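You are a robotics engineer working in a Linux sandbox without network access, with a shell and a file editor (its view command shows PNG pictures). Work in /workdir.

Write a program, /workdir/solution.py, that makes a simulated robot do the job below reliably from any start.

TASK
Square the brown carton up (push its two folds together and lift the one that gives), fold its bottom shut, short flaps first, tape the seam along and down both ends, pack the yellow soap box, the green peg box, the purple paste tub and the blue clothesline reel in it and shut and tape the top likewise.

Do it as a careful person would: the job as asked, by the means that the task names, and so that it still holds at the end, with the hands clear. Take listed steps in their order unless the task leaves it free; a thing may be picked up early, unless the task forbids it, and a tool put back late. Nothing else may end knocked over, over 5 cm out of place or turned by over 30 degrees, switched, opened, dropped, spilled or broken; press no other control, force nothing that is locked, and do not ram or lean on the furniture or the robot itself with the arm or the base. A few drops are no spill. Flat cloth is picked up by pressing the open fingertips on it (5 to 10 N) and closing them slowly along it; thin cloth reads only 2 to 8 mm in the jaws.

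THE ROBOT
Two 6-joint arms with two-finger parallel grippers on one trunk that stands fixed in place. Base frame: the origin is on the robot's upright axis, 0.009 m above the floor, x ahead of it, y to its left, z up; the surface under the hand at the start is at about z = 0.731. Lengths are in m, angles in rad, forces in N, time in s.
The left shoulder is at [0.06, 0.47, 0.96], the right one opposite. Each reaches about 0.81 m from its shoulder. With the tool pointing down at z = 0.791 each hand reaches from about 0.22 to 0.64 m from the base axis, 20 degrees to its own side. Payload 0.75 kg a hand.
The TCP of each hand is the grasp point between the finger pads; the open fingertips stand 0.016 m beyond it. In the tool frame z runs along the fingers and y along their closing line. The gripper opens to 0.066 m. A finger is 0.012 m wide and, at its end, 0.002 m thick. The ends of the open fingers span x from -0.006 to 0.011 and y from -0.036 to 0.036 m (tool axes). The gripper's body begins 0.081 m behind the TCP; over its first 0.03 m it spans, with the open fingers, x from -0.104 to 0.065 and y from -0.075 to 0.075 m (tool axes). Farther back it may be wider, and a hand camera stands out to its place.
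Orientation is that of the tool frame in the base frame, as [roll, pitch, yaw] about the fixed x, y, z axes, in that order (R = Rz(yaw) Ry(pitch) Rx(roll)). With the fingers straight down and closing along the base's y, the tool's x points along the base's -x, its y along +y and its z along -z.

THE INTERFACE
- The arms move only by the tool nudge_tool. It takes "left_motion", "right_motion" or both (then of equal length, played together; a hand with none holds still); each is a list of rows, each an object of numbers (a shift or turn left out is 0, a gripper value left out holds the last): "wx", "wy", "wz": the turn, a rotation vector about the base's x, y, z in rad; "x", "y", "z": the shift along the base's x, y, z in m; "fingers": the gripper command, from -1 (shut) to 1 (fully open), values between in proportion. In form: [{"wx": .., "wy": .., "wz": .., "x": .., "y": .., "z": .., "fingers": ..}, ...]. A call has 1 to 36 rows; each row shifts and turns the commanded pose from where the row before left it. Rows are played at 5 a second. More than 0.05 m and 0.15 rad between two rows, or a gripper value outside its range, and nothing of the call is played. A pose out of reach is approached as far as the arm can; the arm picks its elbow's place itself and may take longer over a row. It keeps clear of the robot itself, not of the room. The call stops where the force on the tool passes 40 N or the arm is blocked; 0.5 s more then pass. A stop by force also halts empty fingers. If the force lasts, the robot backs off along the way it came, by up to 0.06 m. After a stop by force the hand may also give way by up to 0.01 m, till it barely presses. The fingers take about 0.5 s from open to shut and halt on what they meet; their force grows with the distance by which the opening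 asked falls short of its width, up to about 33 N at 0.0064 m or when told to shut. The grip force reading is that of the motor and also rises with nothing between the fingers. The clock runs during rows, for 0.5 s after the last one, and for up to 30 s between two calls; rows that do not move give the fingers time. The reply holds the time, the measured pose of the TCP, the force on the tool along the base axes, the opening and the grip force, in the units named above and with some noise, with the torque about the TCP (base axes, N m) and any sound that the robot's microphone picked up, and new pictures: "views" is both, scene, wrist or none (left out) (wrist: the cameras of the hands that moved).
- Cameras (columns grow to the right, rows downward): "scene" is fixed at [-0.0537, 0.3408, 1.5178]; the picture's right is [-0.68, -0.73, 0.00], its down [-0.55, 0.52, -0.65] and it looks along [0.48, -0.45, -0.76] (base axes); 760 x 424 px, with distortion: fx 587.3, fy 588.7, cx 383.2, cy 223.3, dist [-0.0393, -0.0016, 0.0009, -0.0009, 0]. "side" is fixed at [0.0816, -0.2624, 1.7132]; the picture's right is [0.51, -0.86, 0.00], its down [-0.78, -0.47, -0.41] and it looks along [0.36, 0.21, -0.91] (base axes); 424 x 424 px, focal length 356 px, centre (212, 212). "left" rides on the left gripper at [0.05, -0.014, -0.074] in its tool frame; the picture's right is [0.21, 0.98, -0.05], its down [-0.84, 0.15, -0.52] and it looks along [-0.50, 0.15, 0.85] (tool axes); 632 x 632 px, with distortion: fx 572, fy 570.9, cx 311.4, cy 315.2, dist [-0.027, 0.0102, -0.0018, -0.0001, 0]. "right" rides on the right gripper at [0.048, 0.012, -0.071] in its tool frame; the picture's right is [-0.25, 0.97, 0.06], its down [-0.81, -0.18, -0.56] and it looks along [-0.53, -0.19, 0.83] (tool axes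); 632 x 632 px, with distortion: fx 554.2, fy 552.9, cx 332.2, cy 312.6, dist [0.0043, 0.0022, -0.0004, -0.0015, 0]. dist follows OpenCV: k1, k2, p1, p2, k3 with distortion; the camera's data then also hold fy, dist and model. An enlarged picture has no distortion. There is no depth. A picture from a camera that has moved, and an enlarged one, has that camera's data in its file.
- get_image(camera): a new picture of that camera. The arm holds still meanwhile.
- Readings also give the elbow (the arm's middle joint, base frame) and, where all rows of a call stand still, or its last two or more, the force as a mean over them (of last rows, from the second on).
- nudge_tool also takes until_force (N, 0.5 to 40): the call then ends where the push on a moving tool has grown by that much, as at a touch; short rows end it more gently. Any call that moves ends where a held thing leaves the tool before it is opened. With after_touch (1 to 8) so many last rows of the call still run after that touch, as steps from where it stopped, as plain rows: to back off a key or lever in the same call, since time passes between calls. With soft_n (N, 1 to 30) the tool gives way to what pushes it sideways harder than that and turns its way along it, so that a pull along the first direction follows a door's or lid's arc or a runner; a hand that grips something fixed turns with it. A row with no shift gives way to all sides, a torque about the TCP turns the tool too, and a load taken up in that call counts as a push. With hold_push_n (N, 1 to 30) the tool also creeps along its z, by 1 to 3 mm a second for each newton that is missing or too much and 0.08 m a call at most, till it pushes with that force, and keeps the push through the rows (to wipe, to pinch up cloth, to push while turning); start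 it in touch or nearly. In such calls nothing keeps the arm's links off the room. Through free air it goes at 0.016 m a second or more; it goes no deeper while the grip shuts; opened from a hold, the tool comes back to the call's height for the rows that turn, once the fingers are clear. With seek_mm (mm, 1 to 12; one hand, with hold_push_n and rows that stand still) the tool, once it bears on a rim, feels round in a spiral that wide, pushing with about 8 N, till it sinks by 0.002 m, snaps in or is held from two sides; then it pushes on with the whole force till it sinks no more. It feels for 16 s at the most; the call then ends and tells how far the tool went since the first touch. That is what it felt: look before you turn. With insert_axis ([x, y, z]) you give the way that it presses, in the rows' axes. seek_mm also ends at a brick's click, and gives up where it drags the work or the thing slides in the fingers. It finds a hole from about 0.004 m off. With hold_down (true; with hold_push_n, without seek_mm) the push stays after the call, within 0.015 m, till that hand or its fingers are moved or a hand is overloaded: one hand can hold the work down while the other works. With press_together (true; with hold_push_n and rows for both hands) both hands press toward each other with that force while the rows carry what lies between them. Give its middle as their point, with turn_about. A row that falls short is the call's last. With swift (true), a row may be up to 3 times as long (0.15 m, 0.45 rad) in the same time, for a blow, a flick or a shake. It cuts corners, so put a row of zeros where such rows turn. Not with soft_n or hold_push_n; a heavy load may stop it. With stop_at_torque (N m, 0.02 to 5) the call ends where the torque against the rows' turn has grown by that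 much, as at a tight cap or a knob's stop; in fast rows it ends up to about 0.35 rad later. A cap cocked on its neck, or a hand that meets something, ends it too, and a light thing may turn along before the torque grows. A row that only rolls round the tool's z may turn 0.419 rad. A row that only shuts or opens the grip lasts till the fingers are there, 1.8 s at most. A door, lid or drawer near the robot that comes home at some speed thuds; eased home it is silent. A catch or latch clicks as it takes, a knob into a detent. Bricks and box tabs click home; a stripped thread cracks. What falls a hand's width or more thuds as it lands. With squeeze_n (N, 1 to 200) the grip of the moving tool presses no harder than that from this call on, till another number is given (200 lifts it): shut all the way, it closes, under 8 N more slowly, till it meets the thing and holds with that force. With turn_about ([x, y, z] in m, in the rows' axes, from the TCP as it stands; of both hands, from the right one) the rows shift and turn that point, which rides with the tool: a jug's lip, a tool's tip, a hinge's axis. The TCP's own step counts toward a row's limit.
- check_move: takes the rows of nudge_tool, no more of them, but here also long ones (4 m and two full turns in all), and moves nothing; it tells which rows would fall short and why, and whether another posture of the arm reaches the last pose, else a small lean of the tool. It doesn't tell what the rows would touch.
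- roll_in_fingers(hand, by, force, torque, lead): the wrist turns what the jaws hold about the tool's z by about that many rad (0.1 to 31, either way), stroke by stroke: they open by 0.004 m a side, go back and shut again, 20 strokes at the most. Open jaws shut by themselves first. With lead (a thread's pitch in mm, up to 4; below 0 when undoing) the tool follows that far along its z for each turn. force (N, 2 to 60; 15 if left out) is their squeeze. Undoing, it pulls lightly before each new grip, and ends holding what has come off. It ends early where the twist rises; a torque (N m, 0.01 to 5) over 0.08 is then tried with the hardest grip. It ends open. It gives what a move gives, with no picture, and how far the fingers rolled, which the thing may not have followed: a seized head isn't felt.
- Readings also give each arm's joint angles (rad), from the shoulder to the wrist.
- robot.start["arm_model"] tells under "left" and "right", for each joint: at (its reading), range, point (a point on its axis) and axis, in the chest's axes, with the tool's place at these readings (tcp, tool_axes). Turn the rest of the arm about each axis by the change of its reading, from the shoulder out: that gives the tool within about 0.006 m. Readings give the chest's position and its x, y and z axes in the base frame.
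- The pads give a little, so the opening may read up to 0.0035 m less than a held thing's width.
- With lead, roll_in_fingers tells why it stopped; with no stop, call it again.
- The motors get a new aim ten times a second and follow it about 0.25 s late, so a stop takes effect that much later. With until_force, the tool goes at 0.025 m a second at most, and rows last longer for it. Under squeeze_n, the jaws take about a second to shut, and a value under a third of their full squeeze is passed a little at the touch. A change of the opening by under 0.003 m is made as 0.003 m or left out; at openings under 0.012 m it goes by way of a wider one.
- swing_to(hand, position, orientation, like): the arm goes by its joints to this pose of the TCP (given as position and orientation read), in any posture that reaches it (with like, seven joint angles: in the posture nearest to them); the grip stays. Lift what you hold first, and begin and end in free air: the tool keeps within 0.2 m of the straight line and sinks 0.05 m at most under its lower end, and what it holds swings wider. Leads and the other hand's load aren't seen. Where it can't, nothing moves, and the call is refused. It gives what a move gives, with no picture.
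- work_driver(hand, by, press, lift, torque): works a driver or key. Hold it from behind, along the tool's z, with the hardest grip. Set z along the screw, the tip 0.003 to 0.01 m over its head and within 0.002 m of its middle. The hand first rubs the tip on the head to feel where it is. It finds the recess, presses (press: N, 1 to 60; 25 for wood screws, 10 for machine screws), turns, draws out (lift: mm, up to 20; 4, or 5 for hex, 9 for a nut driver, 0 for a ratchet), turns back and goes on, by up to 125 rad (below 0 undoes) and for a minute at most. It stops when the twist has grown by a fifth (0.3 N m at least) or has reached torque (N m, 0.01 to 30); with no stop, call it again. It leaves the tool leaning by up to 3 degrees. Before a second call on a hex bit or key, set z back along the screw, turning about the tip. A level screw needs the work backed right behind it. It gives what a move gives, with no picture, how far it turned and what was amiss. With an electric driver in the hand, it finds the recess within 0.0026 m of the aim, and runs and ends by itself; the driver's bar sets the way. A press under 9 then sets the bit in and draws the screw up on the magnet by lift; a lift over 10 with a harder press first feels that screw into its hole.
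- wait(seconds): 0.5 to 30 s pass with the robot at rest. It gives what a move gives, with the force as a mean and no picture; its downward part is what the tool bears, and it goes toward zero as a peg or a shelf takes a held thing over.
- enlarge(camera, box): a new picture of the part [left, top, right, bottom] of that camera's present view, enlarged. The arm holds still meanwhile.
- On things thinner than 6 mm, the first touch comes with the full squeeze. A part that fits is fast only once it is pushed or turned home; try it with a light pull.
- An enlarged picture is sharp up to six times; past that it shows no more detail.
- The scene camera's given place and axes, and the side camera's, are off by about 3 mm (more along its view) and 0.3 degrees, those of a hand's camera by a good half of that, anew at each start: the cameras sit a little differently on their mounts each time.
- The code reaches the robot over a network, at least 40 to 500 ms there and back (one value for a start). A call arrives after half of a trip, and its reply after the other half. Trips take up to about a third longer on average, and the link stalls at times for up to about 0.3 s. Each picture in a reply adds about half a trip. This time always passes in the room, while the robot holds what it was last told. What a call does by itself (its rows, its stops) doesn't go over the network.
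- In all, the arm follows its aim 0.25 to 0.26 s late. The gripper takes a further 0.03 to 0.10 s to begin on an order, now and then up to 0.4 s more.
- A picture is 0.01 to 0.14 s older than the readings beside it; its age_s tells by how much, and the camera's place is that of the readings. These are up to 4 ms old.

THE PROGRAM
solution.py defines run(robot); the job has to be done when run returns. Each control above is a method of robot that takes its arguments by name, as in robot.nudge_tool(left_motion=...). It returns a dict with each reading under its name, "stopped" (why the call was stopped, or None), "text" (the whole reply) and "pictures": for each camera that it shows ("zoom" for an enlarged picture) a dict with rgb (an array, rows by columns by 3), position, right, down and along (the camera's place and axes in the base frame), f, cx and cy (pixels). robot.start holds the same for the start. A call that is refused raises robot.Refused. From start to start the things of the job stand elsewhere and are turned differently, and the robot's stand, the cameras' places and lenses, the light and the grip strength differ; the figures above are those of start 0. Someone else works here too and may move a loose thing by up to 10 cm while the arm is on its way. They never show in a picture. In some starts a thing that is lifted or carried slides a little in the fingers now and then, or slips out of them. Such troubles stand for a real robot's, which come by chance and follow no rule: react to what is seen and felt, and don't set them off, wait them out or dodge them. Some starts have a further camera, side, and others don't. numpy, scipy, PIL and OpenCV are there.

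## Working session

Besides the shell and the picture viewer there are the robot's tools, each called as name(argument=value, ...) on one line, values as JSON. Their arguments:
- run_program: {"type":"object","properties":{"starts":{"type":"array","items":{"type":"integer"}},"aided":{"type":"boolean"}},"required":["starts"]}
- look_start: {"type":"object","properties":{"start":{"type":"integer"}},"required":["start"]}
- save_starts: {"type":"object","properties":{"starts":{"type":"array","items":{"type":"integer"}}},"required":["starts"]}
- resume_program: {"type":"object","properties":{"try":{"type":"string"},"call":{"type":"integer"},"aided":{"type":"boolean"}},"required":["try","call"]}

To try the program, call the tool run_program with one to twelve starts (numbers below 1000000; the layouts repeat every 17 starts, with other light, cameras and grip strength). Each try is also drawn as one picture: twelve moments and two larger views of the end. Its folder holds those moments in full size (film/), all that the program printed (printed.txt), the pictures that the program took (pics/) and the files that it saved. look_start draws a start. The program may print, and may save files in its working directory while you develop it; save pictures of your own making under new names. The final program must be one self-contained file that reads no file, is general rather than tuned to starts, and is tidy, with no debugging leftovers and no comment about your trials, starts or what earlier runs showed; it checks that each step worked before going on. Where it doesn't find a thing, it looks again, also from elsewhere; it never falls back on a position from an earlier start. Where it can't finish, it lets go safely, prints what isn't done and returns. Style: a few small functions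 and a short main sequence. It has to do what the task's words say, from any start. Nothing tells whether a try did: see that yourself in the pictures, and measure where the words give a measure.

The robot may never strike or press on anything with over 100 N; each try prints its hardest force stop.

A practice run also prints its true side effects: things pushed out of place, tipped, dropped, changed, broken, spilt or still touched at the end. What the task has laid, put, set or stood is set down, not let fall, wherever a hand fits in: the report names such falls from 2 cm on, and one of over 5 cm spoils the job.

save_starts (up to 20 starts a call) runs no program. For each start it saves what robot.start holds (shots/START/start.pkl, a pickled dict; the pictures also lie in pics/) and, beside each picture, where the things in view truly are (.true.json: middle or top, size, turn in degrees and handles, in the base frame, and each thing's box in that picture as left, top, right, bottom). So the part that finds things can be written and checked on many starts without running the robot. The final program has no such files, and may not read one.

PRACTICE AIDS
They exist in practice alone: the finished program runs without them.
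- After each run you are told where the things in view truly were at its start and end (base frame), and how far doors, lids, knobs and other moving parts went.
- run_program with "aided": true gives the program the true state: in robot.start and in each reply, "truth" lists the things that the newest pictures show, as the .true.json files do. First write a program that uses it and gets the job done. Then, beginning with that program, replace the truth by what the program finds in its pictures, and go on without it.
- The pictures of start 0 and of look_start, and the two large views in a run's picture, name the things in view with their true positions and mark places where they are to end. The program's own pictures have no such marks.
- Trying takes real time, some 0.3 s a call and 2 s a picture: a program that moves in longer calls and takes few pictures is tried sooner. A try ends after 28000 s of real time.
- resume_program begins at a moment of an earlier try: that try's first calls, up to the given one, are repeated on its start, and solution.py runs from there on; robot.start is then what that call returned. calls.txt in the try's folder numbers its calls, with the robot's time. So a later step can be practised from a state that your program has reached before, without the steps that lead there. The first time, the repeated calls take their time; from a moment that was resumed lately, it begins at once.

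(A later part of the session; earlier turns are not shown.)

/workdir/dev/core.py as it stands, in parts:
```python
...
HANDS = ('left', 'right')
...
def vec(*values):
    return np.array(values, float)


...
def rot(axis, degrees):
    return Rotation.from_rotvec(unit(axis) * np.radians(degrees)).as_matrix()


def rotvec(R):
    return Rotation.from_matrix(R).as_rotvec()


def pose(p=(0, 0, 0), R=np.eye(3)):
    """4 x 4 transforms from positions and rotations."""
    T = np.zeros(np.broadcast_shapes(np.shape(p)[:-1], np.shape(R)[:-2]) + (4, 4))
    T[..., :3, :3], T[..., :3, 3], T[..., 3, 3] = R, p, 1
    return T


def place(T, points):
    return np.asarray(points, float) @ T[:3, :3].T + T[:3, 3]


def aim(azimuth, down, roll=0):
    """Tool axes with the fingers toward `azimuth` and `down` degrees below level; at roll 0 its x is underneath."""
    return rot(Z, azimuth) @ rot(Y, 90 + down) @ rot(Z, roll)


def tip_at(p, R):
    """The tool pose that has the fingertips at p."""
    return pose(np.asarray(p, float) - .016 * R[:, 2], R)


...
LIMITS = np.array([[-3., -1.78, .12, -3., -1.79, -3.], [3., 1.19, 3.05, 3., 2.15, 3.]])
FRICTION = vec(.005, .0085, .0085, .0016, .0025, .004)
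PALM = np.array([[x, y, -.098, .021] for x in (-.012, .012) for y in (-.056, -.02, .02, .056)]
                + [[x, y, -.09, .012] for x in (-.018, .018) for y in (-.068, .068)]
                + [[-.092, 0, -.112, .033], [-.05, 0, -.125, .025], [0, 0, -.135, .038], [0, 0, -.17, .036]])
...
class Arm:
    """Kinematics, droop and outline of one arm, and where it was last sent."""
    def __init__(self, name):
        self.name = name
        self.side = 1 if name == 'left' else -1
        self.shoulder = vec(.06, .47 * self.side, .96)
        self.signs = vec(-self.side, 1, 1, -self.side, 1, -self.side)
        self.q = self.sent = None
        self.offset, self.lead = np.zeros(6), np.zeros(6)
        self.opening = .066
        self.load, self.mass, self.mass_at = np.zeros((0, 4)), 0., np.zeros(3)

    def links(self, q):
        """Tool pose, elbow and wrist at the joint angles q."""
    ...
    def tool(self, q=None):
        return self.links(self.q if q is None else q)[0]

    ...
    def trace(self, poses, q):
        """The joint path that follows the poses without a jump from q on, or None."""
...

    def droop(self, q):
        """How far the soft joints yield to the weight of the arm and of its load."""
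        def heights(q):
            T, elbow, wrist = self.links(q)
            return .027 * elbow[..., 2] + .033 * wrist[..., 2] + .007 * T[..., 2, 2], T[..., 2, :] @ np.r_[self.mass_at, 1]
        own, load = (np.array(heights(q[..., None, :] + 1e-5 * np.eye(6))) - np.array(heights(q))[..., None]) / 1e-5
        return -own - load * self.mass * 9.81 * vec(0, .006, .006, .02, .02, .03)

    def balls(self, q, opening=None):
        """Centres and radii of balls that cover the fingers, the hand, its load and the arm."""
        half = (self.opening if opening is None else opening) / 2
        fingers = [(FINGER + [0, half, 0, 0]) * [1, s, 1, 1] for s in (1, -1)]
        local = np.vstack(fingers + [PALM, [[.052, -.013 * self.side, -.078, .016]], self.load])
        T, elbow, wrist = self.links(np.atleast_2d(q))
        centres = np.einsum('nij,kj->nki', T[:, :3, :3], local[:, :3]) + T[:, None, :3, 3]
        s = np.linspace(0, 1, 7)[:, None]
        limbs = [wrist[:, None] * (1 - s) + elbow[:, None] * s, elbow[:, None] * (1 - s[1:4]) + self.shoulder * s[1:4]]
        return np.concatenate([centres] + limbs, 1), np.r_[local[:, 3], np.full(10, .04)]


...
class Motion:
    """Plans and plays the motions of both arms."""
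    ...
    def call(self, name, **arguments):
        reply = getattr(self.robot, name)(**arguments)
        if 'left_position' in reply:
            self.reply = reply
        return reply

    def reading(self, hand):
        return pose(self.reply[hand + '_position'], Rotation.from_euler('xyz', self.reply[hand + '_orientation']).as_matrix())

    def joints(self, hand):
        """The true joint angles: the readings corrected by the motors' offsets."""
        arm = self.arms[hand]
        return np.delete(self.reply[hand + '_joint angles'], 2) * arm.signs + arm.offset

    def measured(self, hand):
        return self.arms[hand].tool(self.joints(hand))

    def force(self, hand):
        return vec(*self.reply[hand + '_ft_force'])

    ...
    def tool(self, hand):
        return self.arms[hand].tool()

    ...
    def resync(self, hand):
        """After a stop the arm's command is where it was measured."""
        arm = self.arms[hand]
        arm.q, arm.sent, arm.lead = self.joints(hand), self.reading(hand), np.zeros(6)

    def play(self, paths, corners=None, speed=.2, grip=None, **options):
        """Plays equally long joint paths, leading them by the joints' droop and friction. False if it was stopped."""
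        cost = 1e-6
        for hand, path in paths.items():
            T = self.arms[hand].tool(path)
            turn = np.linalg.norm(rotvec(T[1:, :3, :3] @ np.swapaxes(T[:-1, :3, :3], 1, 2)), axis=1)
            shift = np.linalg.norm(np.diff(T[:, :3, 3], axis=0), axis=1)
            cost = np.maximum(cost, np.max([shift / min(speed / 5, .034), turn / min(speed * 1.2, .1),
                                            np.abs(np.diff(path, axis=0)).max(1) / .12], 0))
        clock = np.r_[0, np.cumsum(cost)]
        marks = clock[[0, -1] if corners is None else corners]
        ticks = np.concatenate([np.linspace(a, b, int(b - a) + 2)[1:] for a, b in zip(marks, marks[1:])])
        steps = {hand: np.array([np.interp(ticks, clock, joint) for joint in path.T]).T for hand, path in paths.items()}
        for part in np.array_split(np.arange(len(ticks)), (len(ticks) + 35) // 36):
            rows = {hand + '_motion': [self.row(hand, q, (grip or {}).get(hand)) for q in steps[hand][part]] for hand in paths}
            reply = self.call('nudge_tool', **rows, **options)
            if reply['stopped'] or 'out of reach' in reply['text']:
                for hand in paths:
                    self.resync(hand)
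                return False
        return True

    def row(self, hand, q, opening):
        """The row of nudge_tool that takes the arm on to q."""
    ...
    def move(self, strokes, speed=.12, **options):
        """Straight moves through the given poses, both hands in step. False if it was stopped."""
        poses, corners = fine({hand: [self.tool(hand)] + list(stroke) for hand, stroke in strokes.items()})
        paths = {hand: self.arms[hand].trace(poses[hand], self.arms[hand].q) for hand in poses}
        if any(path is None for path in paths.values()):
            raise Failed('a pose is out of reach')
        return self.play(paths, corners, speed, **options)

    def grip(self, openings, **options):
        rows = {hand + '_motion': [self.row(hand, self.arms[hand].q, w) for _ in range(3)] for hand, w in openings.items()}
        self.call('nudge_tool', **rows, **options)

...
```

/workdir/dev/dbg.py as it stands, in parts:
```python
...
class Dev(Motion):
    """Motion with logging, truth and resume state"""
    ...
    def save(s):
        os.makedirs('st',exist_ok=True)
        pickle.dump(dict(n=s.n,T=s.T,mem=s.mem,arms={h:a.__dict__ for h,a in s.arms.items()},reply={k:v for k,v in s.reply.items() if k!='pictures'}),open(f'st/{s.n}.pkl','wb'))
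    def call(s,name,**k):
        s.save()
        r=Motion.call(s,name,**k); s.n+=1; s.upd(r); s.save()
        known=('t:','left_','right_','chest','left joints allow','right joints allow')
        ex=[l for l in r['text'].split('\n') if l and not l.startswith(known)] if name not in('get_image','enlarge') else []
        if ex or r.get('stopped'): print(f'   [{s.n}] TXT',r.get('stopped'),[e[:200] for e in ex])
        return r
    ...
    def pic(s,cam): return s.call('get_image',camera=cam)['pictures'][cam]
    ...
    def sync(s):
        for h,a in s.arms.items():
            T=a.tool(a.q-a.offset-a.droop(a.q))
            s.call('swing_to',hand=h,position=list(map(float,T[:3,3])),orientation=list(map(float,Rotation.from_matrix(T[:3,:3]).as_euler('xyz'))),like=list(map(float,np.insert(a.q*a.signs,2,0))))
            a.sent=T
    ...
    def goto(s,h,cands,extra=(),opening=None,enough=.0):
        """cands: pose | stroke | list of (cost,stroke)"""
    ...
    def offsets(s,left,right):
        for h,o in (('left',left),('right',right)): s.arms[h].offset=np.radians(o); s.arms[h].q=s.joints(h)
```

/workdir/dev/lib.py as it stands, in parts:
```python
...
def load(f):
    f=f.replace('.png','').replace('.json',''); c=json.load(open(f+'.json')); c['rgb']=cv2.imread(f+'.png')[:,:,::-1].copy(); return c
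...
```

View /workdir/pics/a.png

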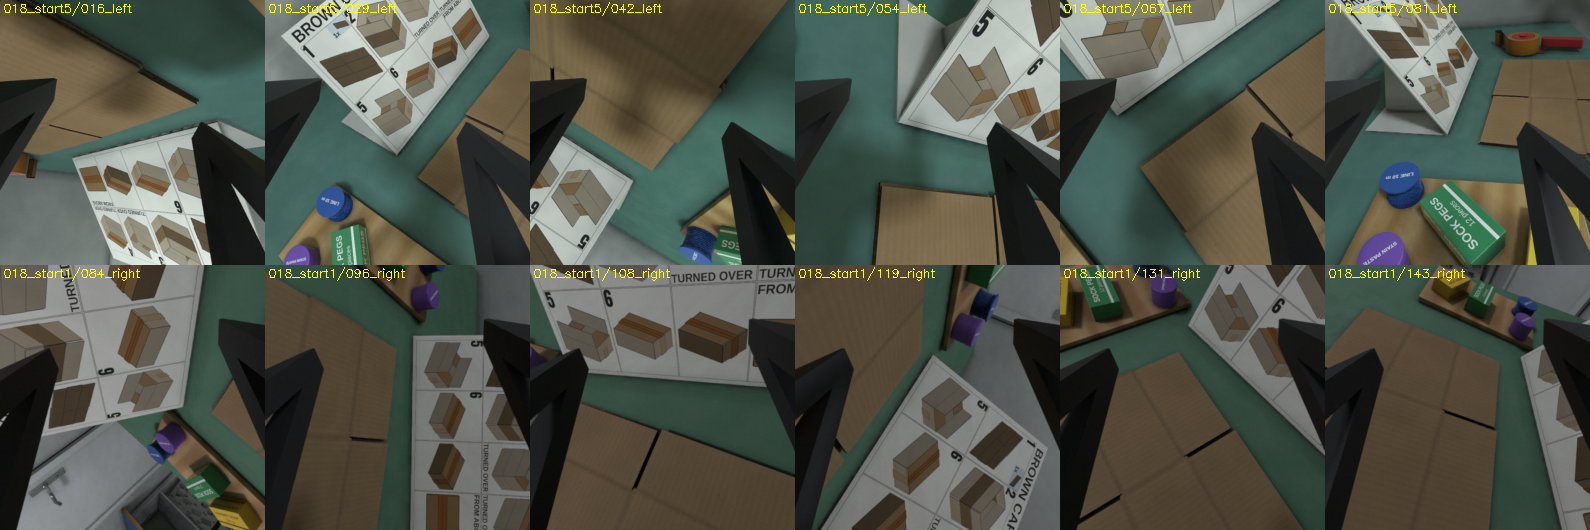

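```bash
cd /workdir && cat > solution.py <<'EOF'
import sys; sys.path.insert(0,'/workdir/dev')
from dbg import *
def run(robot):
    m=Dev(robot,('019',7)); C=m.mem['C']
    P=lambda x,y,z,R: C@tip_at((x,y,z),R)
    for ll,lr,zr in ((85,85,.002),(68,85,.002),(68,66,.002),(68,66,.008),(62,66,.002),(62,60,.008)):
        print('TEST',ll,lr,zr); RL=aim(-90,ll,-90); RR=aim(90,lr,90)
        m.move(dict(left=[P(0,.13,.003,RL)],right=[P(0,-.303,zr+.002,RR)]),.05)
        for sq,lift in ((.012,.003),(.028,.012),(.04,.016)):
            ok=m.move(dict(left=[P(0,.12-sq*.3,.002,RL)],right=[P(0,-.29+sq*.7,zr+lift,RR)]),.05); m.pic('side')
            t=m.T['brown carton']; a=m.T['brown carton left wall']['now']; I=np.linalg.inv(C)
            print('  ',m.n,sq,'a',a,'tilt',t['tilt'],t['centre'],*[((place(I@m.measured(h),(0,0,.016))*1e3).round(),m.force(h)) for h in HANDS])
            if a>10: return
            if not ok: break
        m.move(dict(left=[P(0,.13,.003,RL)],right=[P(0,-.303,zr+.002,RR)]),.05)
EOF
python3 dev/dry.py 5 019 7| grep -v '^\[\|c:\|tilt'
```

```text
Traceback (most recent call last):
  File "/workdir/dev/dry.py", line 37, in <module>
    runpy.run_path('/workdir/solution.py')['run'](Fake(int(sys.argv[1]),sys.argv[2:] or None))
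    ~~~~~~~~~~~~~~~~~~~~~~~~~~~~~~~~~~~~~~~~~~~~~^^^^^^^^^^^^^^^^^^^^^^^^^^^^^^^^^^^^^^^^^^^^^
  File "/workdir/solution.py", line 4, in run
    m=Dev(robot,('019',7)); C=m.mem['C']
  File "/workdir/dev/dbg.py", line 19, in __init__
    s.upd(robot.start)
    ~~~~~^^^^^^^^^^^^^
  File "/workdir/dev/dbg.py", line 21, in upd
    for t in r.get('truth') or []: s.T[t['name']]=dict(t,n=s.n)
                                       ~^^^^^^^^
KeyError: 'name'
```

resume_program(try="019_start5", call=7, aided=true)

```text
start 5: the program ran to its end; ended at 60 s after 48 calls; force stops 0; side effects: parcel gun is still touched; picture: runs/020_start5/film.png
truly, at the start (base frame, m): brown carton middle [0.429, -0.085, 0.744], turned -92.0 degrees; yellow soap box middle [0.455, 0.213, 0.772], turned 85.0 degrees; brown carton inside top [0.385, -0.084, 0.831], turned -92.0 degrees; green peg box middle [0.558, 0.206, 0.774], turned -37.0 degrees; purple paste tub middle [0.629, 0.265, 0.774], turned 51.0 degrees; blue clothesline reel middle [0.656, 0.163, 0.774], turned 21.0 degrees; goods board middle [0.553, 0.207, 0.749], turned -85.0 degrees; brown carton left bottom flap middle [0.341, -0.047, 0.751], turned to 0.0 degrees (shut 90.0, open 0.0); brown carton front bottom flap middle [0.336, -0.082, 0.744], turned to 0.0 degrees (shut 90.0, open 0.0); brown carton back bottom flap middle [0.329, -0.252, 0.754], turned to 0.0 degrees (shut 90.0, open 0.0); brown carton left wall middle [0.431, -0.05, 0.751], turned to 2.0 degrees (shut 90.0, open 0.0); brown carton right bottom flap middle [0.332, -0.287, 0.747], turned to -0.0 degrees (shut 90.0, open 0.0); brown carton back wall middle [0.423, -0.255, 0.754], turned to 178.0 degrees (shut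 90.0, open 0.0); brown carton left top flap middle [0.52, -0.054, 0.751], turned to 0.0 degrees (shut 90.0, open 0.0); brown carton front top flap middle [0.523, -0.089, 0.744], turned to 0.0 degrees (shut 90.0, open 0.0); brown carton back top flap middle [0.517, -0.259, 0.754], turned to 0.0 degrees (shut 90.0, open 0.0)
truly, at the end (base frame, m): brown carton middle [0.429, -0.084, 0.744], turned -92.0 degrees; yellow soap box middle [0.455, 0.213, 0.772], turned 85.0 degrees; brown carton inside top [0.385, -0.083, 0.831], turned -92.0 degrees; green peg box middle [0.558, 0.206, 0.774], turned -37.0 degrees; purple paste tub middle [0.629, 0.265, 0.774], turned 51.0 degrees; blue clothesline reel middle [0.656, 0.163, 0.774], turned 21.0 degrees; red tape gun middle [0.463, -0.479, 0.771], turned -12.0 degrees; brown carton left wall middle [0.431, -0.049, 0.751], turned to 2.0 degrees (shut 90.0, open 0.0); brown carton right wall middle [0.422, -0.29, 0.747], turned to 2.0 degrees (shut 90.0, open 0.0); brown carton left bottom flap middle [0.341, -0.046, 0.751], turned to 0.0 degrees (shut 90.0, open 0.0); brown carton left top flap middle [0.521, -0.053, 0.751], turned to 0.0 degrees (shut 90.0, open 0.0); brown carton back wall middle [0.423, -0.254, 0.754], turned to 178.0 degrees (shut 90.0, open 0.0); brown carton front bottom flap middle [0.336, -0.081, 0.744], turned to 0.0 degrees (shut 90.0, open 0.0); brown carton front top flap middle [0.523, -0.088, 0.744], turned to 0.0 degrees (shut 90.0, open 0.0); brown carton back bottom flap middle [0.329, -0.251, 0.754], turned to 0.0 degrees (shut 90.0, open 0.0); goods board middle [0.553, 0.207, 0.749], turned -85.0 degrees
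truly, parts that move: brown carton left bottom flap turns from 90 (shut) to 0 (open) degrees: 0 at the start, 0 to 0 on the way, 0 at the end; brown carton front bottom flap turns from 90 (shut) to 0 (open) degrees: 0 at the start, 0 to 0 on the way, 0 at the end; brown carton back bottom flap turns from 90 (shut) to 0 (open) degrees: 0 at the start, 0 to 0 on the way, 0 at the end; brown carton left wall turns from 90 (shut) to 0 (open) degrees: 2 at the start, 2 to 2 on the way, 2 at the end; brown carton right bottom flap turns from 90 (shut) to 0 (open) degrees: -0 at the start, -0 to -0 on the way, -0 at the end; brown carton back wall turns from 90 (shut) to 0 (open) degrees: 178 at the start, 178 to 178 on the way, 178 at the end; brown carton left top flap turns from 90 (shut) to 0 (open) degrees: 0 at the start, 0 to 0 on the way, 0 at the end; brown carton front top flap turns from 90 (shut) to 0 (open) degrees: 0 at the start, 0 to 0 on the way, 0 at the end
EST 68 85 0.002
   18 0.012 a 2.0 tilt 0 [0.429, -0.085, 0.744] (array([  1., 136.,   3.]), array([-6.1,  7.3,  5.1])) (array([   1., -322.,    3.]), array([-8.6, -8.6, 13. ]))
   20 0.028 a 2.0 tilt 0 [0.429, -0.085, 0.744] (array([  3., 132.,   3.]), array([-5.2,  8.1,  5.6])) (array([  -1., -298.,    6.]), array([-1.2, -1.1, -2.8]))
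   22 0.04 a 2.0 tilt 0 [0.429, -0.084, 0.744] (array([  4., 130.,   2.]), array([-5.2,  9.2,  7.5])) (array([  -2., -289.,   10.]), array([-0.3, -1.5, -3.1]))
TEST 68 66 0.002
   26 0.012 a 2.0 tilt 0 [0.429, -0.084, 0.744] (array([  2., 136.,   3.]), array([-5.3,  8.5,  7. ])) (array([   1., -323.,    3.]), array([ -6. , -11.2,  18.6]))
   28 0.028 a 2.0 tilt 0 [0.429, -0.084, 0.744] (array([  4., 132.,   3.]), array([-4.3,  7.4,  6.8])) (array([  -3., -296.,    7.]), array([ 2.1,  0.8, -3.3]))
   30 0.04 a 2.0 tilt 0 [0.429, -0.084, 0.744] (array([  4., 129.,   3.]), array([-5.5,  8.9,  6.7])) (array([  -3., -288.,   11.]), array([ 2.1,  0.3, -3. ]))
TEST 68 66 0.008
   34 0.012 a 2.0 tilt 0 [0.429, -0.084, 0.744] (array([  2., 135.,   3.]), array([-6.4,  9. ,  6.4])) (array([  -4., -308.,    3.]), array([ 1.5, -0.9, -2.6]))
   36 0.028 a 2.0 tilt 0 [0.429, -0.084, 0.744] (array([  3., 132.,   2.]), array([-6. ,  8.5,  7.5])) (array([  -2., -296.,   14.]), array([ 2. , -0.5, -3.1]))
   38 0.04 a 2.0 tilt 0 [0.429, -0.084, 0.744] (array([  5., 129.,   3.]), array([-5.1,  9.1,  5.9])) (array([  -4., -287.,   17.]), array([ 0.4, -0.8, -3.7]))
TEST 62 66 0.002
   42 0.012 a 2.0 tilt 0 [0.429, -0.084, 0.744] (array([  1., 135.,   2.]), array([-5.9,  6.6,  4.3])) (array([  -3., -328.,    3.]), array([-11.5, -14.9,  22.2]))
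   44 0.028 a 2.0 tilt 0 [0.429, -0.084, 0.744] (array([  3., 132.,   3.]), array([-5.2,  7.5,  6.4])) (array([  -4., -296.,    7.]), array([ 1.8, -1.2, -2.9]))
   46 0.04 a 2.0 tilt 0 [0.429, -0.084, 0.744] (array([  4., 128.,   3.]), array([-4.6,  8.1,  6.4])) (array([  -5., -288.,   10.]), array([-0.9, -0.3, -3.2]))
TEST 62 60 0.008
   50 0.012 a 2.0 tilt 0 [0.429, -0.084, 0.744] (array([  2., 136.,   2.]), array([-5. ,  5.9,  6. ])) (array([  -4., -310.,    4.]), array([-1.9, -2.2,  5.2]))
   52 0.028 a 2.0 tilt 0 [0.429, -0.084, 0.744] (array([  5., 131.,   3.]), array([-6.2,  8.4,  6.8])) (array([  -5., -297.,   12.]), array([ 2.5,  0.9, -3.2]))
   54 0.04 a 2.0 tilt 0 [0.429, -0.084, 0.744] (array([  6., 129.,   3.]), array([-4.6,  7. ,  6. ])) (array([  -3., -288.,   16.]), array([ 3.1, -0.4, -3.4]))
```

```bash
cd /workdir && sed -i "s/for t in r.get('truth') or \[\]: s.T\[t\['name'\]\]/for t in r.get('truth') or []: s.T[t.get('name','carton leaflet')]/" dev/dbg.py && cat > solution.py <<'EOF'
import sys; sys.path.insert(0,'/workdir/dev')
from dbg import *
def run(robot):
    m=Dev(robot,('019',6)); C=m.mem['C']
    P=lambda x,y,z,R: C@tip_at((x,y,z),R)
    for ll,lr,zr in ((72,72,.006),(64,72,.006),(64,62,.011)):
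        print('TEST',ll,lr,zr); RL=aim(-90,ll,-90); RR=aim(90,lr,90)
        m.move(dict(left=[P(0,.128,.03,RL),P(0,.128,.002,RL)],right=[P(0,-.3,.03,aim(90,74,90)),P(0,-.3,zr,aim(90,74,90))]),.05)
        for sq,lift in ((.015,.0),(.03,.005),(.045,.012),(.06,.02),(.075,.03)):
            ok=m.move(dict(right=[P(0,-.29+sq,zr+lift,RR)]),.05); m.pic('side')
            t=m.T['brown carton']; a=m.T['brown carton left wall']['now']; I=np.linalg.inv(C)
            print('  ',m.n,sq,'a',a,'tilt',t['tilt'],t['centre'],*[x for h in HANDS for x in((place(I@m.measured(h),(0,0,.016))*1e3).round(),m.force(h))])
            if a>10: return
            if not ok: break
        m.move(dict(right=[P(0,-.3,.01,aim(90,74,90))]),.05); m.pic('side'); C[:2,3]=m.T['brown carton']['centre'][:2]
EOF
python3 dev/dry.py 5 019 6| grep -v '^\[\|c:\|tilt'
```

```text
TEST 72 72 0.006
TEST 64 72 0.006
TEST 64 62 0.011
```

resume_program(try="019_start5", call=6, aided=true)

```text
start 5: the program ran to its end; ended at 48 s after 39 calls; force stops 0; side effects: none; picture: runs/021_start5/film.png
truly, at the start (base frame, m): brown carton middle [0.429, -0.085, 0.744], turned -92.0 degrees; yellow soap box middle [0.455, 0.213, 0.772], turned 85.0 degrees; brown carton inside top [0.385, -0.084, 0.831], turned -92.0 degrees; green peg box middle [0.558, 0.206, 0.774], turned -37.0 degrees; purple paste tub middle [0.629, 0.265, 0.774], turned 51.0 degrees; blue clothesline reel middle [0.656, 0.163, 0.774], turned 21.0 degrees; goods board middle [0.553, 0.207, 0.749], turned -85.0 degrees; brown carton left bottom flap middle [0.341, -0.047, 0.751], turned to 0.0 degrees (shut 90.0, open 0.0); brown carton front bottom flap middle [0.336, -0.082, 0.744], turned to 0.0 degrees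 (shut 90.0, open 0.0); brown carton back bottom flap middle [0.329, -0.252, 0.754], turned to 0.0 degrees (shut 90.0, open 0.0); brown carton left wall middle [0.431, -0.05, 0.751], turned to 2.0 degrees (shut 90.0, open 0.0); brown carton right bottom flap middle [0.332, -0.287, 0.747], turned to -0.0 degrees (shut 90.0, open 0.0); brown carton back wall middle [0.423, -0.255, 0.754], turned to 178.0 degrees (shut 90.0, open 0.0); brown carton left top flap middle [0.52, -0.054, 0.751], turned to 0.0 degrees (shut 90.0, open 0.0); brown carton front top flap middle [0.523, -0.089, 0.744], turned to 0.0 degrees (shut 90.0, open 0.0); brown carton back top flap middle [0.517, -0.259, 0.754], turned to 0.0 degrees (shut 90.0, open 0.0)
truly, at the end (base frame, m): brown carton middle [0.429, -0.085, 0.744], turned -92.0 degrees; yellow soap box middle [0.455, 0.213, 0.772], turned 85.0 degrees; brown carton inside top [0.385, -0.084, 0.831], turned -92.0 degrees; green peg box middle [0.558, 0.206, 0.774], turned -37.0 degrees; purple paste tub middle [0.629, 0.265, 0.774], turned 51.0 degrees; blue clothesline reel middle [0.656, 0.163, 0.774], turned 21.0 degrees; brown carton left wall middle [0.431, -0.05, 0.751], turned to 2.0 degrees (shut 90.0, open 0.0); red tape gun middle [0.462, -0.486, 0.771], turned -10.0 degrees; brown carton right wall middle [0.422, -0.29, 0.747], turned to 2.0 degrees (shut 90.0, open 0.0); brown carton left top flap middle [0.52, -0.054, 0.751], turned to 0.0 degrees (shut 90.0, open 0.0); brown carton left bottom flap middle [0.341, -0.047, 0.751], turned to 0.0 degrees (shut 90.0, open 0.0); brown carton back wall middle [0.423, -0.255, 0.754], turned to 178.0 degrees (shut 90.0, open 0.0); brown carton back bottom flap middle [0.329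, -0.252, 0.754], turned to 0.0 degrees (shut 90.0, open 0.0); brown carton front top flap middle [0.523, -0.089, 0.744], turned to 0.0 degrees (shut 90.0, open 0.0); brown carton back top flap middle [0.517, -0.259, 0.754], turned to 0.0 degrees (shut 90.0, open 0.0); brown carton front bottom flap middle [0.336, -0.082, 0.744], turned to 0.0 degrees (shut 90.0, open 0.0)
truly, parts that move: brown carton left bottom flap turns from 90 (shut) to 0 (open) degrees: 0 at the start, 0 to 0 on the way, 0 at the end; brown carton front bottom flap turns from 90 (shut) to 0 (open) degrees: 0 at the start, 0 to 0 on the way, 0 at the end; brown carton back bottom flap turns from 90 (shut) to 0 (open) degrees: 0 at the start, 0 to 0 on the way, 0 at the end; brown carton left wall turns from 90 (shut) to 0 (open) degrees: 2 at the start, 2 to 2 on the way, 2 at the end; brown carton right bottom flap turns from 90 (shut) to 0 (open) degrees: -0 at the start, -0 to -0 on the way, -0 at the end; brown carton back wall turns from 90 (shut) to 0 (open) degrees: 178 at the start, 178 to 178 on the way, 178 at the end; brown carton left top flap turns from 90 (shut) to 0 (open) degrees: 0 at the start, 0 to 0 on the way, 0 at the end; brown carton front top flap turns from 90 (shut) to 0 (open) degrees: 0 at the start, 0 to 0 on the way, 0 at the end
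TEST 72 72 0.006
   9 0.015 a 2.0 tilt 0 [0.429, -0.085, 0.744] [  7. 120.  97.] [ 0.4 -1.1  1.3] [  -1. -275.   87.] [-4.5 -1.4  1.6]
   11 0.03 a 2.0 tilt 0 [0.429, -0.085, 0.744] [  7. 120.  97.] [1.6 0.5 1.6] [   0. -260.   91.] [-3.3 -0.7 -0.4]
   13 0.045 a 2.0 tilt 0 [0.429, -0.085, 0.744] [  7. 120.  97.] [ 0.3 -0.9  2.1] [   0. -245.   97.] [-0.4 -0.8 -3.8]
   15 0.06 a 2.0 tilt 0 [0.429, -0.085, 0.744] [  7. 120.  97.] [-0.5 -0.8  2.1] [   1. -230.  106.] [-0.1 -0.5 -3.7]
   17 0.075 a 2.0 tilt 0 [0.429, -0.085, 0.744] [  7. 120.  97.] [ 0.2 -0.4  1. ] [   2. -214.  117.] [-0.5 -0.2 -3.9]
TEST 64 72 0.006
   22 0.015 a 2.0 tilt 0 [0.429, -0.085, 0.744] [  3. 124.  93.] [-0.1 -1.   1.8] [  -3. -277.   86.] [-1.8 -1.1  1.3]
   24 0.03 a 2.0 tilt 0 [0.429, -0.085, 0.744] [  3. 124.  93.] [ 0.5 -0.6  2.2] [  -1. -260.   92.] [-3.8 -0.7 -0.3]
   26 0.045 a 2.0 tilt 0 [0.429, -0.085, 0.744] [  3. 124.  93.] [-0.3 -0.7  1.3] [  -0. -246.   98.] [ 0.3 -1.2 -4.2]
   28 0.06 a 2.0 tilt 0 [0.429, -0.085, 0.744] [  3. 124.  93.] [ 0.2 -0.1  2.1] [   1. -229.  106.] [-1.2 -0.3 -3.9]
   30 0.075 a 2.0 tilt 0 [0.429, -0.085, 0.744] [  3. 124.  93.] [-0.9 -0.7  1.2] [   1. -214.  116.] [-1.2 -0.3 -3.1]
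TEST 64 62 0.011
   35 0.015 a 2.0 tilt 0 [0.429, -0.085, 0.744] [  5. 124.  94.] [ 0.3 -0.3  1.8] [  -2. -274.   93.] [-0.3  0.   2.6]
   37 0.03 a 2.0 tilt 0 [0.429, -0.085, 0.744] [  5. 124.  94.] [-0.7 -0.9  2.5] [  -5. -260.   93.] [ 1.3 -0.6 -2.9]
   39 0.045 a 2.0 tilt 0 [0.429, -0.085, 0.744] [  5. 124.  94.] [-0.3 -0.4  2.2] [  -2. -246.  101.] [-0.5 -0.7 -4.1]
   41 0.06 a 2.0 tilt 0 [0.429, -0.085, 0.744] [  5. 124.  94.] [ 0.  -0.5  1.8] [   1. -230.  111.] [-1.  -0.8 -3.6]
   43 0.075 a 2.0 tilt 0 [0.429, -0.085, 0.744] [  5. 124.  94.] [ 0.5 -0.5  1.1] [   1. -216.  121.] [-0.1 -1.3 -3.6]
```

```bash
cd /workdir && python3 - <<'EOF'
s=open('dev/dbg.py').read()
s=s.replace("        s.save()\n        r=Motion.call","        r=Motion.call")
s+='''    def resync(s,h):
        Motion.resync(s,h)
        if s.n: s.save()
    def tips(s,C):
        I=np.linalg.inv(C); return ' '.join(f"{h[0]}{(place(I@s.measured(h),(0,0,.016))*1e3).round()} F{(I[:3,:3]@s.force(h)).round()}" for h in HANDS).replace('. ',' ').replace('.]',']')
'''
open('dev/dbg.py','w').write(s)
s=open('solution.py').read()
s=s.replace("""    m=Dev(robot,('019',6)); C=m.mem['C']
""","""    m=Dev(robot); m.offsets([1.1,-.5,.4,-2,.2,-.5],[-.1,-.3,-.1,1.3,-1.1,-.3]); m.sync()
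    c=m.T['brown carton']; zt=c['foot_top_z'][0]; az=c['yaw']+90; C=m.mem['C']=pose((*c['centre'][:2],zt),rot(Z,az))
    m.T['carton leaflet']={'centre': [0.736, -0.197, 0.875], 'size': [0.42, 0.193, 0.265], 'yaw': -89.0,'n':-1}
""").replace("    for ll,lr","""    RL=aim(-90,68,-90); RL2=aim(-90,54,-90); RR=aim(90,66,90)
    m.goto('left',[P(0,.135,.08,RL),P(0,.135,.004,RL),P(0,.018,.004,RL2)],opening=0); m.goto('right',[P(0,-.305,.08,RR),P(0,-.305,.004,RR),P(0,0,.15,RR)],opening=0)
    for ll,lr""").replace(",*[x for h in HANDS for x in((place(I@m.measured(h),(0,0,.016))*1e3).round(),m.force(h))]",",m.tips(C)")
open('solution.py','w').write(s)
EOF
python3 dev/dry.py 5 | grep -v '^\[\|c:\|tilt'
```

```text
   goto left cand [0] cost 0.1 [-0.73  0.69  1.33 -0.38  0.9  -0.5 ] [-0.83  1.04  1.01 -0.67  0.73 -0.37]
   goto right cand [0] cost 0.07 [-0.02  0.29  2.06  0.56  0.87 -0.37] [0.68 0.48 1.46 0.39 0.95 0.53]
TEST 72 72 0.006
TEST 64 72 0.006
TEST 64 62 0.011
```

run_program(starts=[5], aided=true)

```text
start 5: the program ran to its end; ended at 34 s after 30 calls; force stops 0; side effects: parcel is still touched; parcel left is still touched; parcel back is still touched; picture: runs/022_start5/film.png
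truly, at the start (base frame, m): brown carton middle [0.429, -0.085, 0.744], turned -92.0 degrees; yellow soap box middle [0.455, 0.213, 0.772], turned 85.0 degrees; brown carton inside top [0.385, -0.084, 0.831], turned -92.0 degrees; green peg box middle [0.558, 0.206, 0.774], turned -37.0 degrees; purple paste tub middle [0.629, 0.265, 0.774], turned 51.0 degrees; blue clothesline reel middle [0.656, 0.163, 0.774], turned 21.0 degrees; goods board middle [0.553, 0.207, 0.749], turned -85.0 degrees; brown carton left bottom flap middle [0.341, -0.047, 0.751], turned to 0.0 degrees (shut 90.0, open 0.0); brown carton front bottom flap middle [0.336, -0.082, 0.744], turned to 0.0 degrees (shut 90.0, open 0.0); brown carton back bottom flap middle [0.329, -0.252, 0.754], turned to 0.0 degrees (shut 90.0, open 0.0); brown carton left wall middle [0.431, -0.05, 0.751], turned to 2.0 degrees (shut 90.0, open 0.0); brown carton right bottom flap middle [0.332, -0.287, 0.747], turned to -0.0 degrees (shut 90.0, open 0.0); brown carton back wall middle [0.423, -0.255, 0.754], turned to 178.0 degrees (shut 90.0, open 0.0); brown carton left top flap middle [0.52, -0.054, 0.751], turned to 0.0 degrees (shut 90.0, open 0.0); brown carton front top flap middle [0.523, -0.089, 0.744], turned to 0.0 degrees (shut 90.0, open 0.0); brown carton back top flap middle [0.517, -0.259, 0.754], turned to 0.0 degrees (shut 90.0, open 0.0)
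truly, at the end (base frame, m): brown carton middle [0.451, -0.049, 0.744], turned -93.0 degrees; yellow soap box middle [0.455, 0.213, 0.772], turned 85.0 degrees; brown carton inside top [0.407, -0.047, 0.831], turned -93.0 degrees; green peg box middle [0.558, 0.206, 0.774], turned -37.0 degrees; purple paste tub middle [0.629, 0.265, 0.774], turned 51.0 degrees; blue clothesline reel middle [0.656, 0.163, 0.774], turned 21.0 degrees; brown carton left wall middle [0.453, -0.012, 0.764], turned to 10.9 degrees (shut 90.0, open 0.0); brown carton right wall middle [0.442, -0.253, 0.76], turned to 10.9 degrees (shut 90.0, open 0.0); brown carton left top flap middle [0.543, -0.016, 0.764], turned to -0.0 degrees (shut 90.0, open 0.0); brown carton back wall middle [0.443, -0.216, 0.78], turned to 169.1 degrees (shut 90.0, open 0.0); brown carton left bottom flap middle [0.363, -0.008, 0.764], turned to -0.0 degrees (shut 90.0, open 0.0); brown carton back bottom flap middle [0.35, -0.211, 0.78], turned to 0.0 degrees (shut 90.0, open 0.0); red tape gun middle [0.462, -0.486, 0.771], turned -10.0 degrees; brown carton front top flap middle [0.545, -0.053, 0.744], turned to 0.0 degrees (shut 90.0, open 0.0); brown carton front bottom flap middle [0.357, -0.045, 0.744], turned to 0.0 degrees (shut 90.0, open 0.0); goods board middle [0.553, 0.207, 0.749], turned -85.0 degrees
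truly, parts that move: brown carton left bottom flap turns from 90 (shut) to 0 (open) degrees: 0 at the start, 0 to 0 on the way, -0 at the end; brown carton front bottom flap turns from 90 (shut) to 0 (open) degrees: 0 at the start, 0 to 0 on the way, 0 at the end; brown carton back bottom flap turns from 90 (shut) to 0 (open) degrees: 0 at the start, 0 to 0 on the way, 0 at the end; brown carton left wall turns from 90 (shut) to 0 (open) degrees: 2 at the start, 2 to 10.9 on the way, 10.9 at the end; brown carton right bottom flap turns from 90 (shut) to 0 (open) degrees: -0 at the start, -0.1 to -0 on the way, -0.1 at the end; brown carton back wall turns from 90 (shut) to 0 (open) degrees: 178 at the start, 169.1 to 178 on the way, 169.1 at the end; brown carton left top flap turns from 90 (shut) to 0 (open) degrees: 0 at the start, 0 to 0 on the way, -0 at the end; brown carton front top flap turns from 90 (shut) to 0 (open) degrees: 0 at the start, 0 to 0 on the way, 0 at the end
   goto left cand [0] cost 0.1 [-0.73  0.69  1.33 -0.38  0.9  -0.5 ] [-0.83  1.04  1.01 -0.67  0.73 -0.37]
   goto right cand [0] cost 0.07 [-0.02  0.29  2.06  0.56  0.87 -0.37] [0.68 0.48 1.46 0.39 0.95 0.53]
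TEST 72 72 0.006
   9 0.015 a 2.0 tilt 0 [0.431, -0.079, 0.745] l[  2 127   7] F[-4  5  2] r[  -2 -283    5] F[-4 -4  3]
   11 0.03 a 2.0 tilt 0 [0.436, -0.073, 0.745] l[  7 134   5] F[-3  8  3] r[   2 -277    7] F[-3 -8 -2]
   13 0.045 a 2.0 tilt 1 [0.441, -0.067, 0.747] l[ 12 140   5] F[-3 11  6] r[   6 -271   14] F[ -1 -14  -4]
   15 0.06 a 2.1 tilt 2 [0.446, -0.061, 0.749] l[ 17 146   5] F[-2 14  7] r[  10 -264   21] F[ -2 -18  -4]
   17 0.075 a 2.1 tilt 4 [0.45, -0.056, 0.752] l[ 21 152   5] F[-2 15  8] r[  13 -259   31] F[ -3 -23  -4]
TEST 64 72 0.006
   22 0.015 a 2.0 tilt 0 [0.434, -0.071, 0.744] l[  3 131   6] F[-1  2  1] r[   2 -280    7] F[-4 -3  4]
   24 0.03 a 2.0 tilt 0 [0.437, -0.067, 0.744] l[  7 135   5] F[-0  4  5] r[   2 -275    7] F[-1 -8 -2]
   26 0.045 a 2.0 tilt 1 [0.442, -0.061, 0.746] l[ 12 141   5] F[-0  8  8] r[   5 -270   13] F[ -2 -12  -4]
   28 0.06 a 2.0 tilt 2 [0.447, -0.055, 0.749] l[ 17 148   5] F[-0 11  8] r[   8 -263   22] F[ -1 -17  -4]
   30 0.075 a 10.9 tilt 0 [0.451, -0.049, 0.744] l[ 21 151   6] F[-1 11 10] r[  12 -258   31] F[ -1 -20  -4]
```

```bash
cd /workdir && cat > /tmp/k.py <<'EOF'
import sys,glob; sys.path.insert(0,'/workdir/dev')
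from dbg import *
E=[];Tq=[];G=[]
for f in glob.glob('runs/02[02]*/st/*.pkl')+glob.glob('runs/018_start5/st/*.pkl'):
    d=pickle.load(open(f,'rb'))
    if '022' not in f or d['n']<3: continue
    for h in HANDS:
        a=Arm(h); a.__dict__.update(d['arms'][h]); r=d['reply']; q=np.delete(r[h+'_joint angles'],2)*a.signs
        qc=a.trace(a.sent[None],q)[0]; T=a.tool(q); T2=a.tool(q+1e-5*np.eye(6))
        J=np.c_[(T2-T)[:,:3,3],rotvec(T2[:,:3,:3]@T[:3,:3].T)]/1e-5
        E.append(q-qc-a.droop(q)); Tq.append(J@np.r_[r[h+'_ft_force'],r[h+'_torque']])
E=np.array(E);Tq=np.array(Tq)
for j in range(6): c=np.polyfit(Tq[:,j],E[:,j],1); print(j,c,Tq[:,j].std().round(2),(np.polyval(c,Tq[:,j])-E[:,j]).std().round(4))
EOF
python3 /tmp/k.py
```

```text
0 [ 0.013  -0.0067] 3.46 0.0064
1 [ 0.0062 -0.006 ] 1.74 0.0066
2 [0.0049 0.0012] 1.17 0.0033
3 [0.0129 0.0036] 1.18 0.004
4 [ 0.0064 -0.0022] 0.61 0.0031
5 [ 0.0695 -0.0045] 0.06 0.0048
```

```bash
cd /workdir && python3 - <<'EOF'
s=open('dev/core.py').read()
s=s.replace("FRICTION = vec(.005, .0085, .0085, .0016, .0025, .004)\n","FRICTION = vec(.005, .0085, .0085, .0016, .0025, .004)\nSOFTNESS = vec(.0125, .006, .006, .0125, .0125, .035)\n")
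s=s.replace("        self.opening = .066\n","        self.opening, self.push = .066, np.zeros(3)\n")
a=s.index("    def droop"); b=s.index("    def balls")
s=s[:a]+'''    def droop(self, q):
        """How far the soft joints yield to the weight of the arm and its load, and to its push."""
        T, elbow, wrist = self.links(q + 1e-5 * np.eye(7, 6))
        own = .027 * elbow[:, 2] + .033 * wrist[:, 2] + .007 * T[:, 2, 2]
        work = 9.81 * self.mass * T[:, 2] @ np.r_[self.mass_at, 1] + T[:, :3] @ np.r_[self.push_at, 1] @ self.push
        return ((own[6] - own[:6]) + SOFTNESS * (work[6] - work[:6])) / 1e-5

'''+s[b:]
s=s.replace("self.opening, self.push = .066, np.zeros(3)","self.opening, self.push, self.push_at = .066, np.zeros(3), .016 * Z")
s=s.replace("speed=.2, grip=None, **options):","speed=.2, grip=None, push=None, **options):")
a=s.index("        clock = np.r_[0"); b=s.index("            reply = self.call('nudge_tool', **rows, **options)")
s=s[:a]+'''        pushes = {hand: (self.arms[hand].push, (push or {}).get(hand, self.arms[hand].push)) for hand in paths}
        cost = np.maximum(cost, max(np.linalg.norm(b - a) for a, b in pushes.values()) / 2.5 / len(cost))
        clock = np.r_[0, np.cumsum(cost)]
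        marks = clock[[0, -1] if corners is None else corners]
        ticks = np.concatenate([np.linspace(a, b, int(b - a) + 2)[1:] for a, b in zip(marks, marks[1:])])
        for part in np.array_split(ticks, (len(ticks) + 35) // 36):
            rows = {hand + '_motion': [] for hand in paths}
            for (hand, path), tick in itertools.product(paths.items(), part):
                self.arms[hand].push = np.average(pushes[hand], 0, (clock[-1] - tick, tick))
                q = np.array([np.interp(tick, clock, joint) for joint in path.T])
                rows[hand + '_motion'].append(self.row(hand, q, (grip or {}).get(hand)))
'''+s[b:]
s=s.replace('''    def grip(self''','''    def press(self, push, **options):
        """Changes the forces with which the hands push where they stand."""
        return self.move({hand: [self.tool(hand)] for hand in push}, push=push, **options)

    def grip(self''')
s=s.replace("arm.q, arm.sent, arm.lead = self.joints(hand), self.reading(hand), np.zeros(6)","arm.q, arm.sent, arm.lead, arm.push = self.joints(hand), self.reading(hand), np.zeros(6), np.zeros(3)")
open('dev/core.py','w').write(s)
EOF
cat > solution.py <<'EOF'
import sys; sys.path.insert(0,'/workdir/dev')
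from dbg import *
def run(robot):
    m=Dev(robot,('022',6)); c=m.T['brown carton']; C=m.mem['C']=pose((.429,-.085,.742),rot(Z,-2)); R=C[:3,:3]
    P=lambda x,y,z,R: C@tip_at((x,y,z),R)
    def look(tag=''):
        m.pic('side'); t=m.T['brown carton']; a=180-m.T['brown carton back wall']['now']; print('  ',m.n,tag,'a',round(a,1),'tilt',t['tilt'],(place(np.linalg.inv(C),t['centre'])*1e3).round(),m.tips(C)); return a
    RL=aim(-90,70,-90); RR=lambda l:aim(90,l,90)
    m.move(dict(left=[P(0,.128,.03,RL),P(0,.128,.001,RL)],right=[P(0,-.3,.03,RR(74)),P(0,-.3,.001,RR(74))]),.04); look('down')
    m.move(dict(right=[P(0,-.3,.012,RR(74)),P(0,-.285,.012,RR(74))]),.05); look('at')
    m.press(dict(left=R@vec(0,-8,-2),right=R@vec(0,8,0))); look('8N')
    m.move(dict(right=[P(0,-.284,.04,RR(70)),P(0,-.284,.04,RR(48))]),.05); look('lean')
    for F in (14,20,26):
        m.press(dict(left=R@vec(0,-F,-2),right=R@vec(0,F,0)))
        if look(F)>6: break
    else: return
    arc=lambda a,dy=0,l=48: P(0,-.115+dy-.172*np.cos(np.radians(a)),.006+.172*np.sin(np.radians(a)),RR(l))
    m.move(dict(right=[arc(a) for a in range(15,41,5)]),.05); look(40)
    m.move(dict(right=[arc(a,-(a-40)*.0025,55) for a in range(45,81,5)],left=[P(0,.128-(a-40)*.0025,.003,aim(-90,70-(a-40)*.5,-90)) for a in range(45,81,5)]),.06,push=dict(left=R@vec(0,-10,0),right=R@vec(0,10,-3))); look(80)
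    m.call('wait',seconds=30); look('30s')
    m.move(dict(right=[arc(90,-.1,70)]),.05,push=dict(right=R@vec(0,7,-14)),views='both'); look(90)
EOF
python3 dev/dry.py 5 022 6| grep -v '^\[\|c:\|tilt'
```

```text
(no output)
```

resume_program(try="022_start5", call=6, aided=true)

```text
start 5: the program ran to its end; ended at 63 s after 18 calls; force stops 0; side effects: parcel right is still touched; parcel back is still touched; parcel left is still touched; picture: runs/023_start5/film.png
truly, at the start (base frame, m): brown carton middle [0.429, -0.085, 0.744], turned -92.0 degrees; yellow soap box middle [0.455, 0.213, 0.772], turned 85.0 degrees; brown carton inside top [0.385, -0.084, 0.831], turned -92.0 degrees; green peg box middle [0.558, 0.206, 0.774], turned -37.0 degrees; purple paste tub middle [0.629, 0.265, 0.774], turned 51.0 degrees; blue clothesline reel middle [0.656, 0.163, 0.774], turned 21.0 degrees; goods board middle [0.553, 0.207, 0.749], turned -85.0 degrees; brown carton left bottom flap middle [0.341, -0.047, 0.751], turned to 0.0 degrees (shut 90.0, open 0.0); brown carton front bottom flap middle [0.336, -0.082, 0.744], turned to 0.0 degrees (shut 90.0, open 0.0); brown carton back bottom flap middle [0.329, -0.252, 0.754], turned to 0.0 degrees (shut 90.0, open 0.0); brown carton left wall middle [0.431, -0.05, 0.751], turned to 2.0 degrees (shut 90.0, open 0.0); brown carton right bottom flap middle [0.332, -0.287, 0.747], turned to -0.0 degrees (shut 90.0, open 0.0); brown carton back wall middle [0.423, -0.255, 0.754], turned to 178.0 degrees (shut 90.0, open 0.0); brown carton left top flap middle [0.52, -0.054, 0.751], turned to 0.0 degrees (shut 90.0, open 0.0); brown carton front top flap middle [0.523, -0.089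, 0.744], turned to 0.0 degrees (shut 90.0, open 0.0); brown carton back top flap middle [0.517, -0.259, 0.754], turned to 0.0 degrees (shut 90.0, open 0.0)
truly, at the end (base frame, m): brown carton middle [0.425, -0.2, 0.752], turned -93.0 degrees; yellow soap box middle [0.455, 0.213, 0.772], turned 85.0 degrees; green peg box middle [0.558, 0.206, 0.774], turned -37.0 degrees; purple paste tub middle [0.629, 0.265, 0.774], turned 51.0 degrees; blue clothesline reel middle [0.656, 0.163, 0.774], turned 21.0 degrees; brown carton left wall middle [0.431, -0.069, 0.846], turned to 100.5 degrees (shut 90.0, open 0.0); brown carton right wall middle [0.42, -0.312, 0.831], turned to 100.5 degrees (shut 90.0, open 0.0); brown carton left bottom flap middle [0.341, -0.064, 0.846], turned to 0.0 degrees (shut 90.0, open 0.0); brown carton left top flap middle [0.521, -0.073, 0.846], turned to 0.0 degrees (shut 90.0, open 0.0); brown carton back wall middle [0.426, -0.18, 0.925], turned to 79.5 degrees (shut 90.0, open 0.0); brown carton right bottom flap middle [0.33, -0.307, 0.83], turned to -0.0 degrees (shut 90.0, open 0.0); brown carton right top flap middle [0.509, -0.316, 0.83], turned to -0.0 degrees (shut 90.0, open 0.0); brown carton back bottom flap middle [0.332, -0.176, 0.925], turned to 0.0 degrees (shut 90.0, open 0.0); brown carton back top flap middle [0.519, -0.185, 0.925], turned to 0.0 degrees (shut 90.0, open 0.0); brown carton front bottom flap middle [0.331, -0.196, 0.752], turned to -0.0 degrees (shut 90.0, open 0.0); brown carton front top flap middle [0.519, -0.204, 0.752], turned to 0.0 degrees (shut 90.0, open 0.0)
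truly, parts that move: brown carton left bottom flap turns from 90 (shut) to 0 (open) degrees: 0 at the start, 0 to 0 on the way, 0 at the end; brown carton front bottom flap turns from 90 (shut) to 0 (open) degrees: 0 at the start, 0 to 0 on the way, -0 at the end; brown carton back bottom flap turns from 90 (shut) to 0 (open) degrees: 0 at the start, 0 to 0 on the way, 0 at the end; brown carton left wall turns from 90 (shut) to 0 (open) degrees: 2 at the start, 2 to 100.5 on the way, 100.5 at the end; brown carton right bottom flap turns from 90 (shut) to 0 (open) degrees: -0 at the start, -0 to -0 on the way, -0 at the end; brown carton back wall turns from 90 (shut) to 0 (open) degrees: 178 at the start, 79.5 to 178 on the way, 79.5 at the end; brown carton left top flap turns from 90 (shut) to 0 (open) degrees: 0 at the start, 0 to 0 on the way, 0 at the end; brown carton front top flap turns from 90 (shut) to 0 (open) degrees: 0 at the start, 0 to 0 on the way, 0 at the end
   8 down a 2.0 tilt 0 [-0.  0.  2.] l[  2 126   7] F[-4  4  3] r[  -1 -300    3] F[-2 -3  9]
   10 at a 2.0 tilt 0 [1. 3. 2.] l[  1 126   6] F[-4  4  2] r[  -4 -285    9] F[ 0 -1 -1]
   12 8N a 2.0 tilt 0 [1. 3. 2.] l[  2 125   6] F[-6 13  4] r[  -3 -285   10] F[-2 -9 -3]
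   14 lean a 2.0 tilt 4 [-0.  3. 10.] l[  2 125   6] F[-4 12  4] r[  -5 -283   38] F[-4 -8  2]
   16 14 a 11.2 tilt 0 [1. 1. 2.] l[  2 123   6] F[ 0 15  1] r[  -5 -282   39] F[ -3 -15   3]
   18 40 a 44.5 tilt 0 [ 2. -1.  3.] l[  3 122   6] F[ 1 12  0] r[  -1 -240  124] F[ -2 -11   6]
   20 80 a 93.3 tilt 3 [  -8. -113.    9.] l[-12  11  17] F[-6 10  2] r[  -6 -231  176] F[-0 -3 -1]
   22 30s a 93.7 tilt 3 [  -8. -114.    9.] l[-12   9  18] F[-5  8  2] r[  -6 -231  176] F[-1 -3  0]
   24 90 a 100.5 tilt 4 [   0. -115.   10.] l[ 2 19 18] F[-4 14  1] r[  -4 -214  174] F[-6 -8 13]
```

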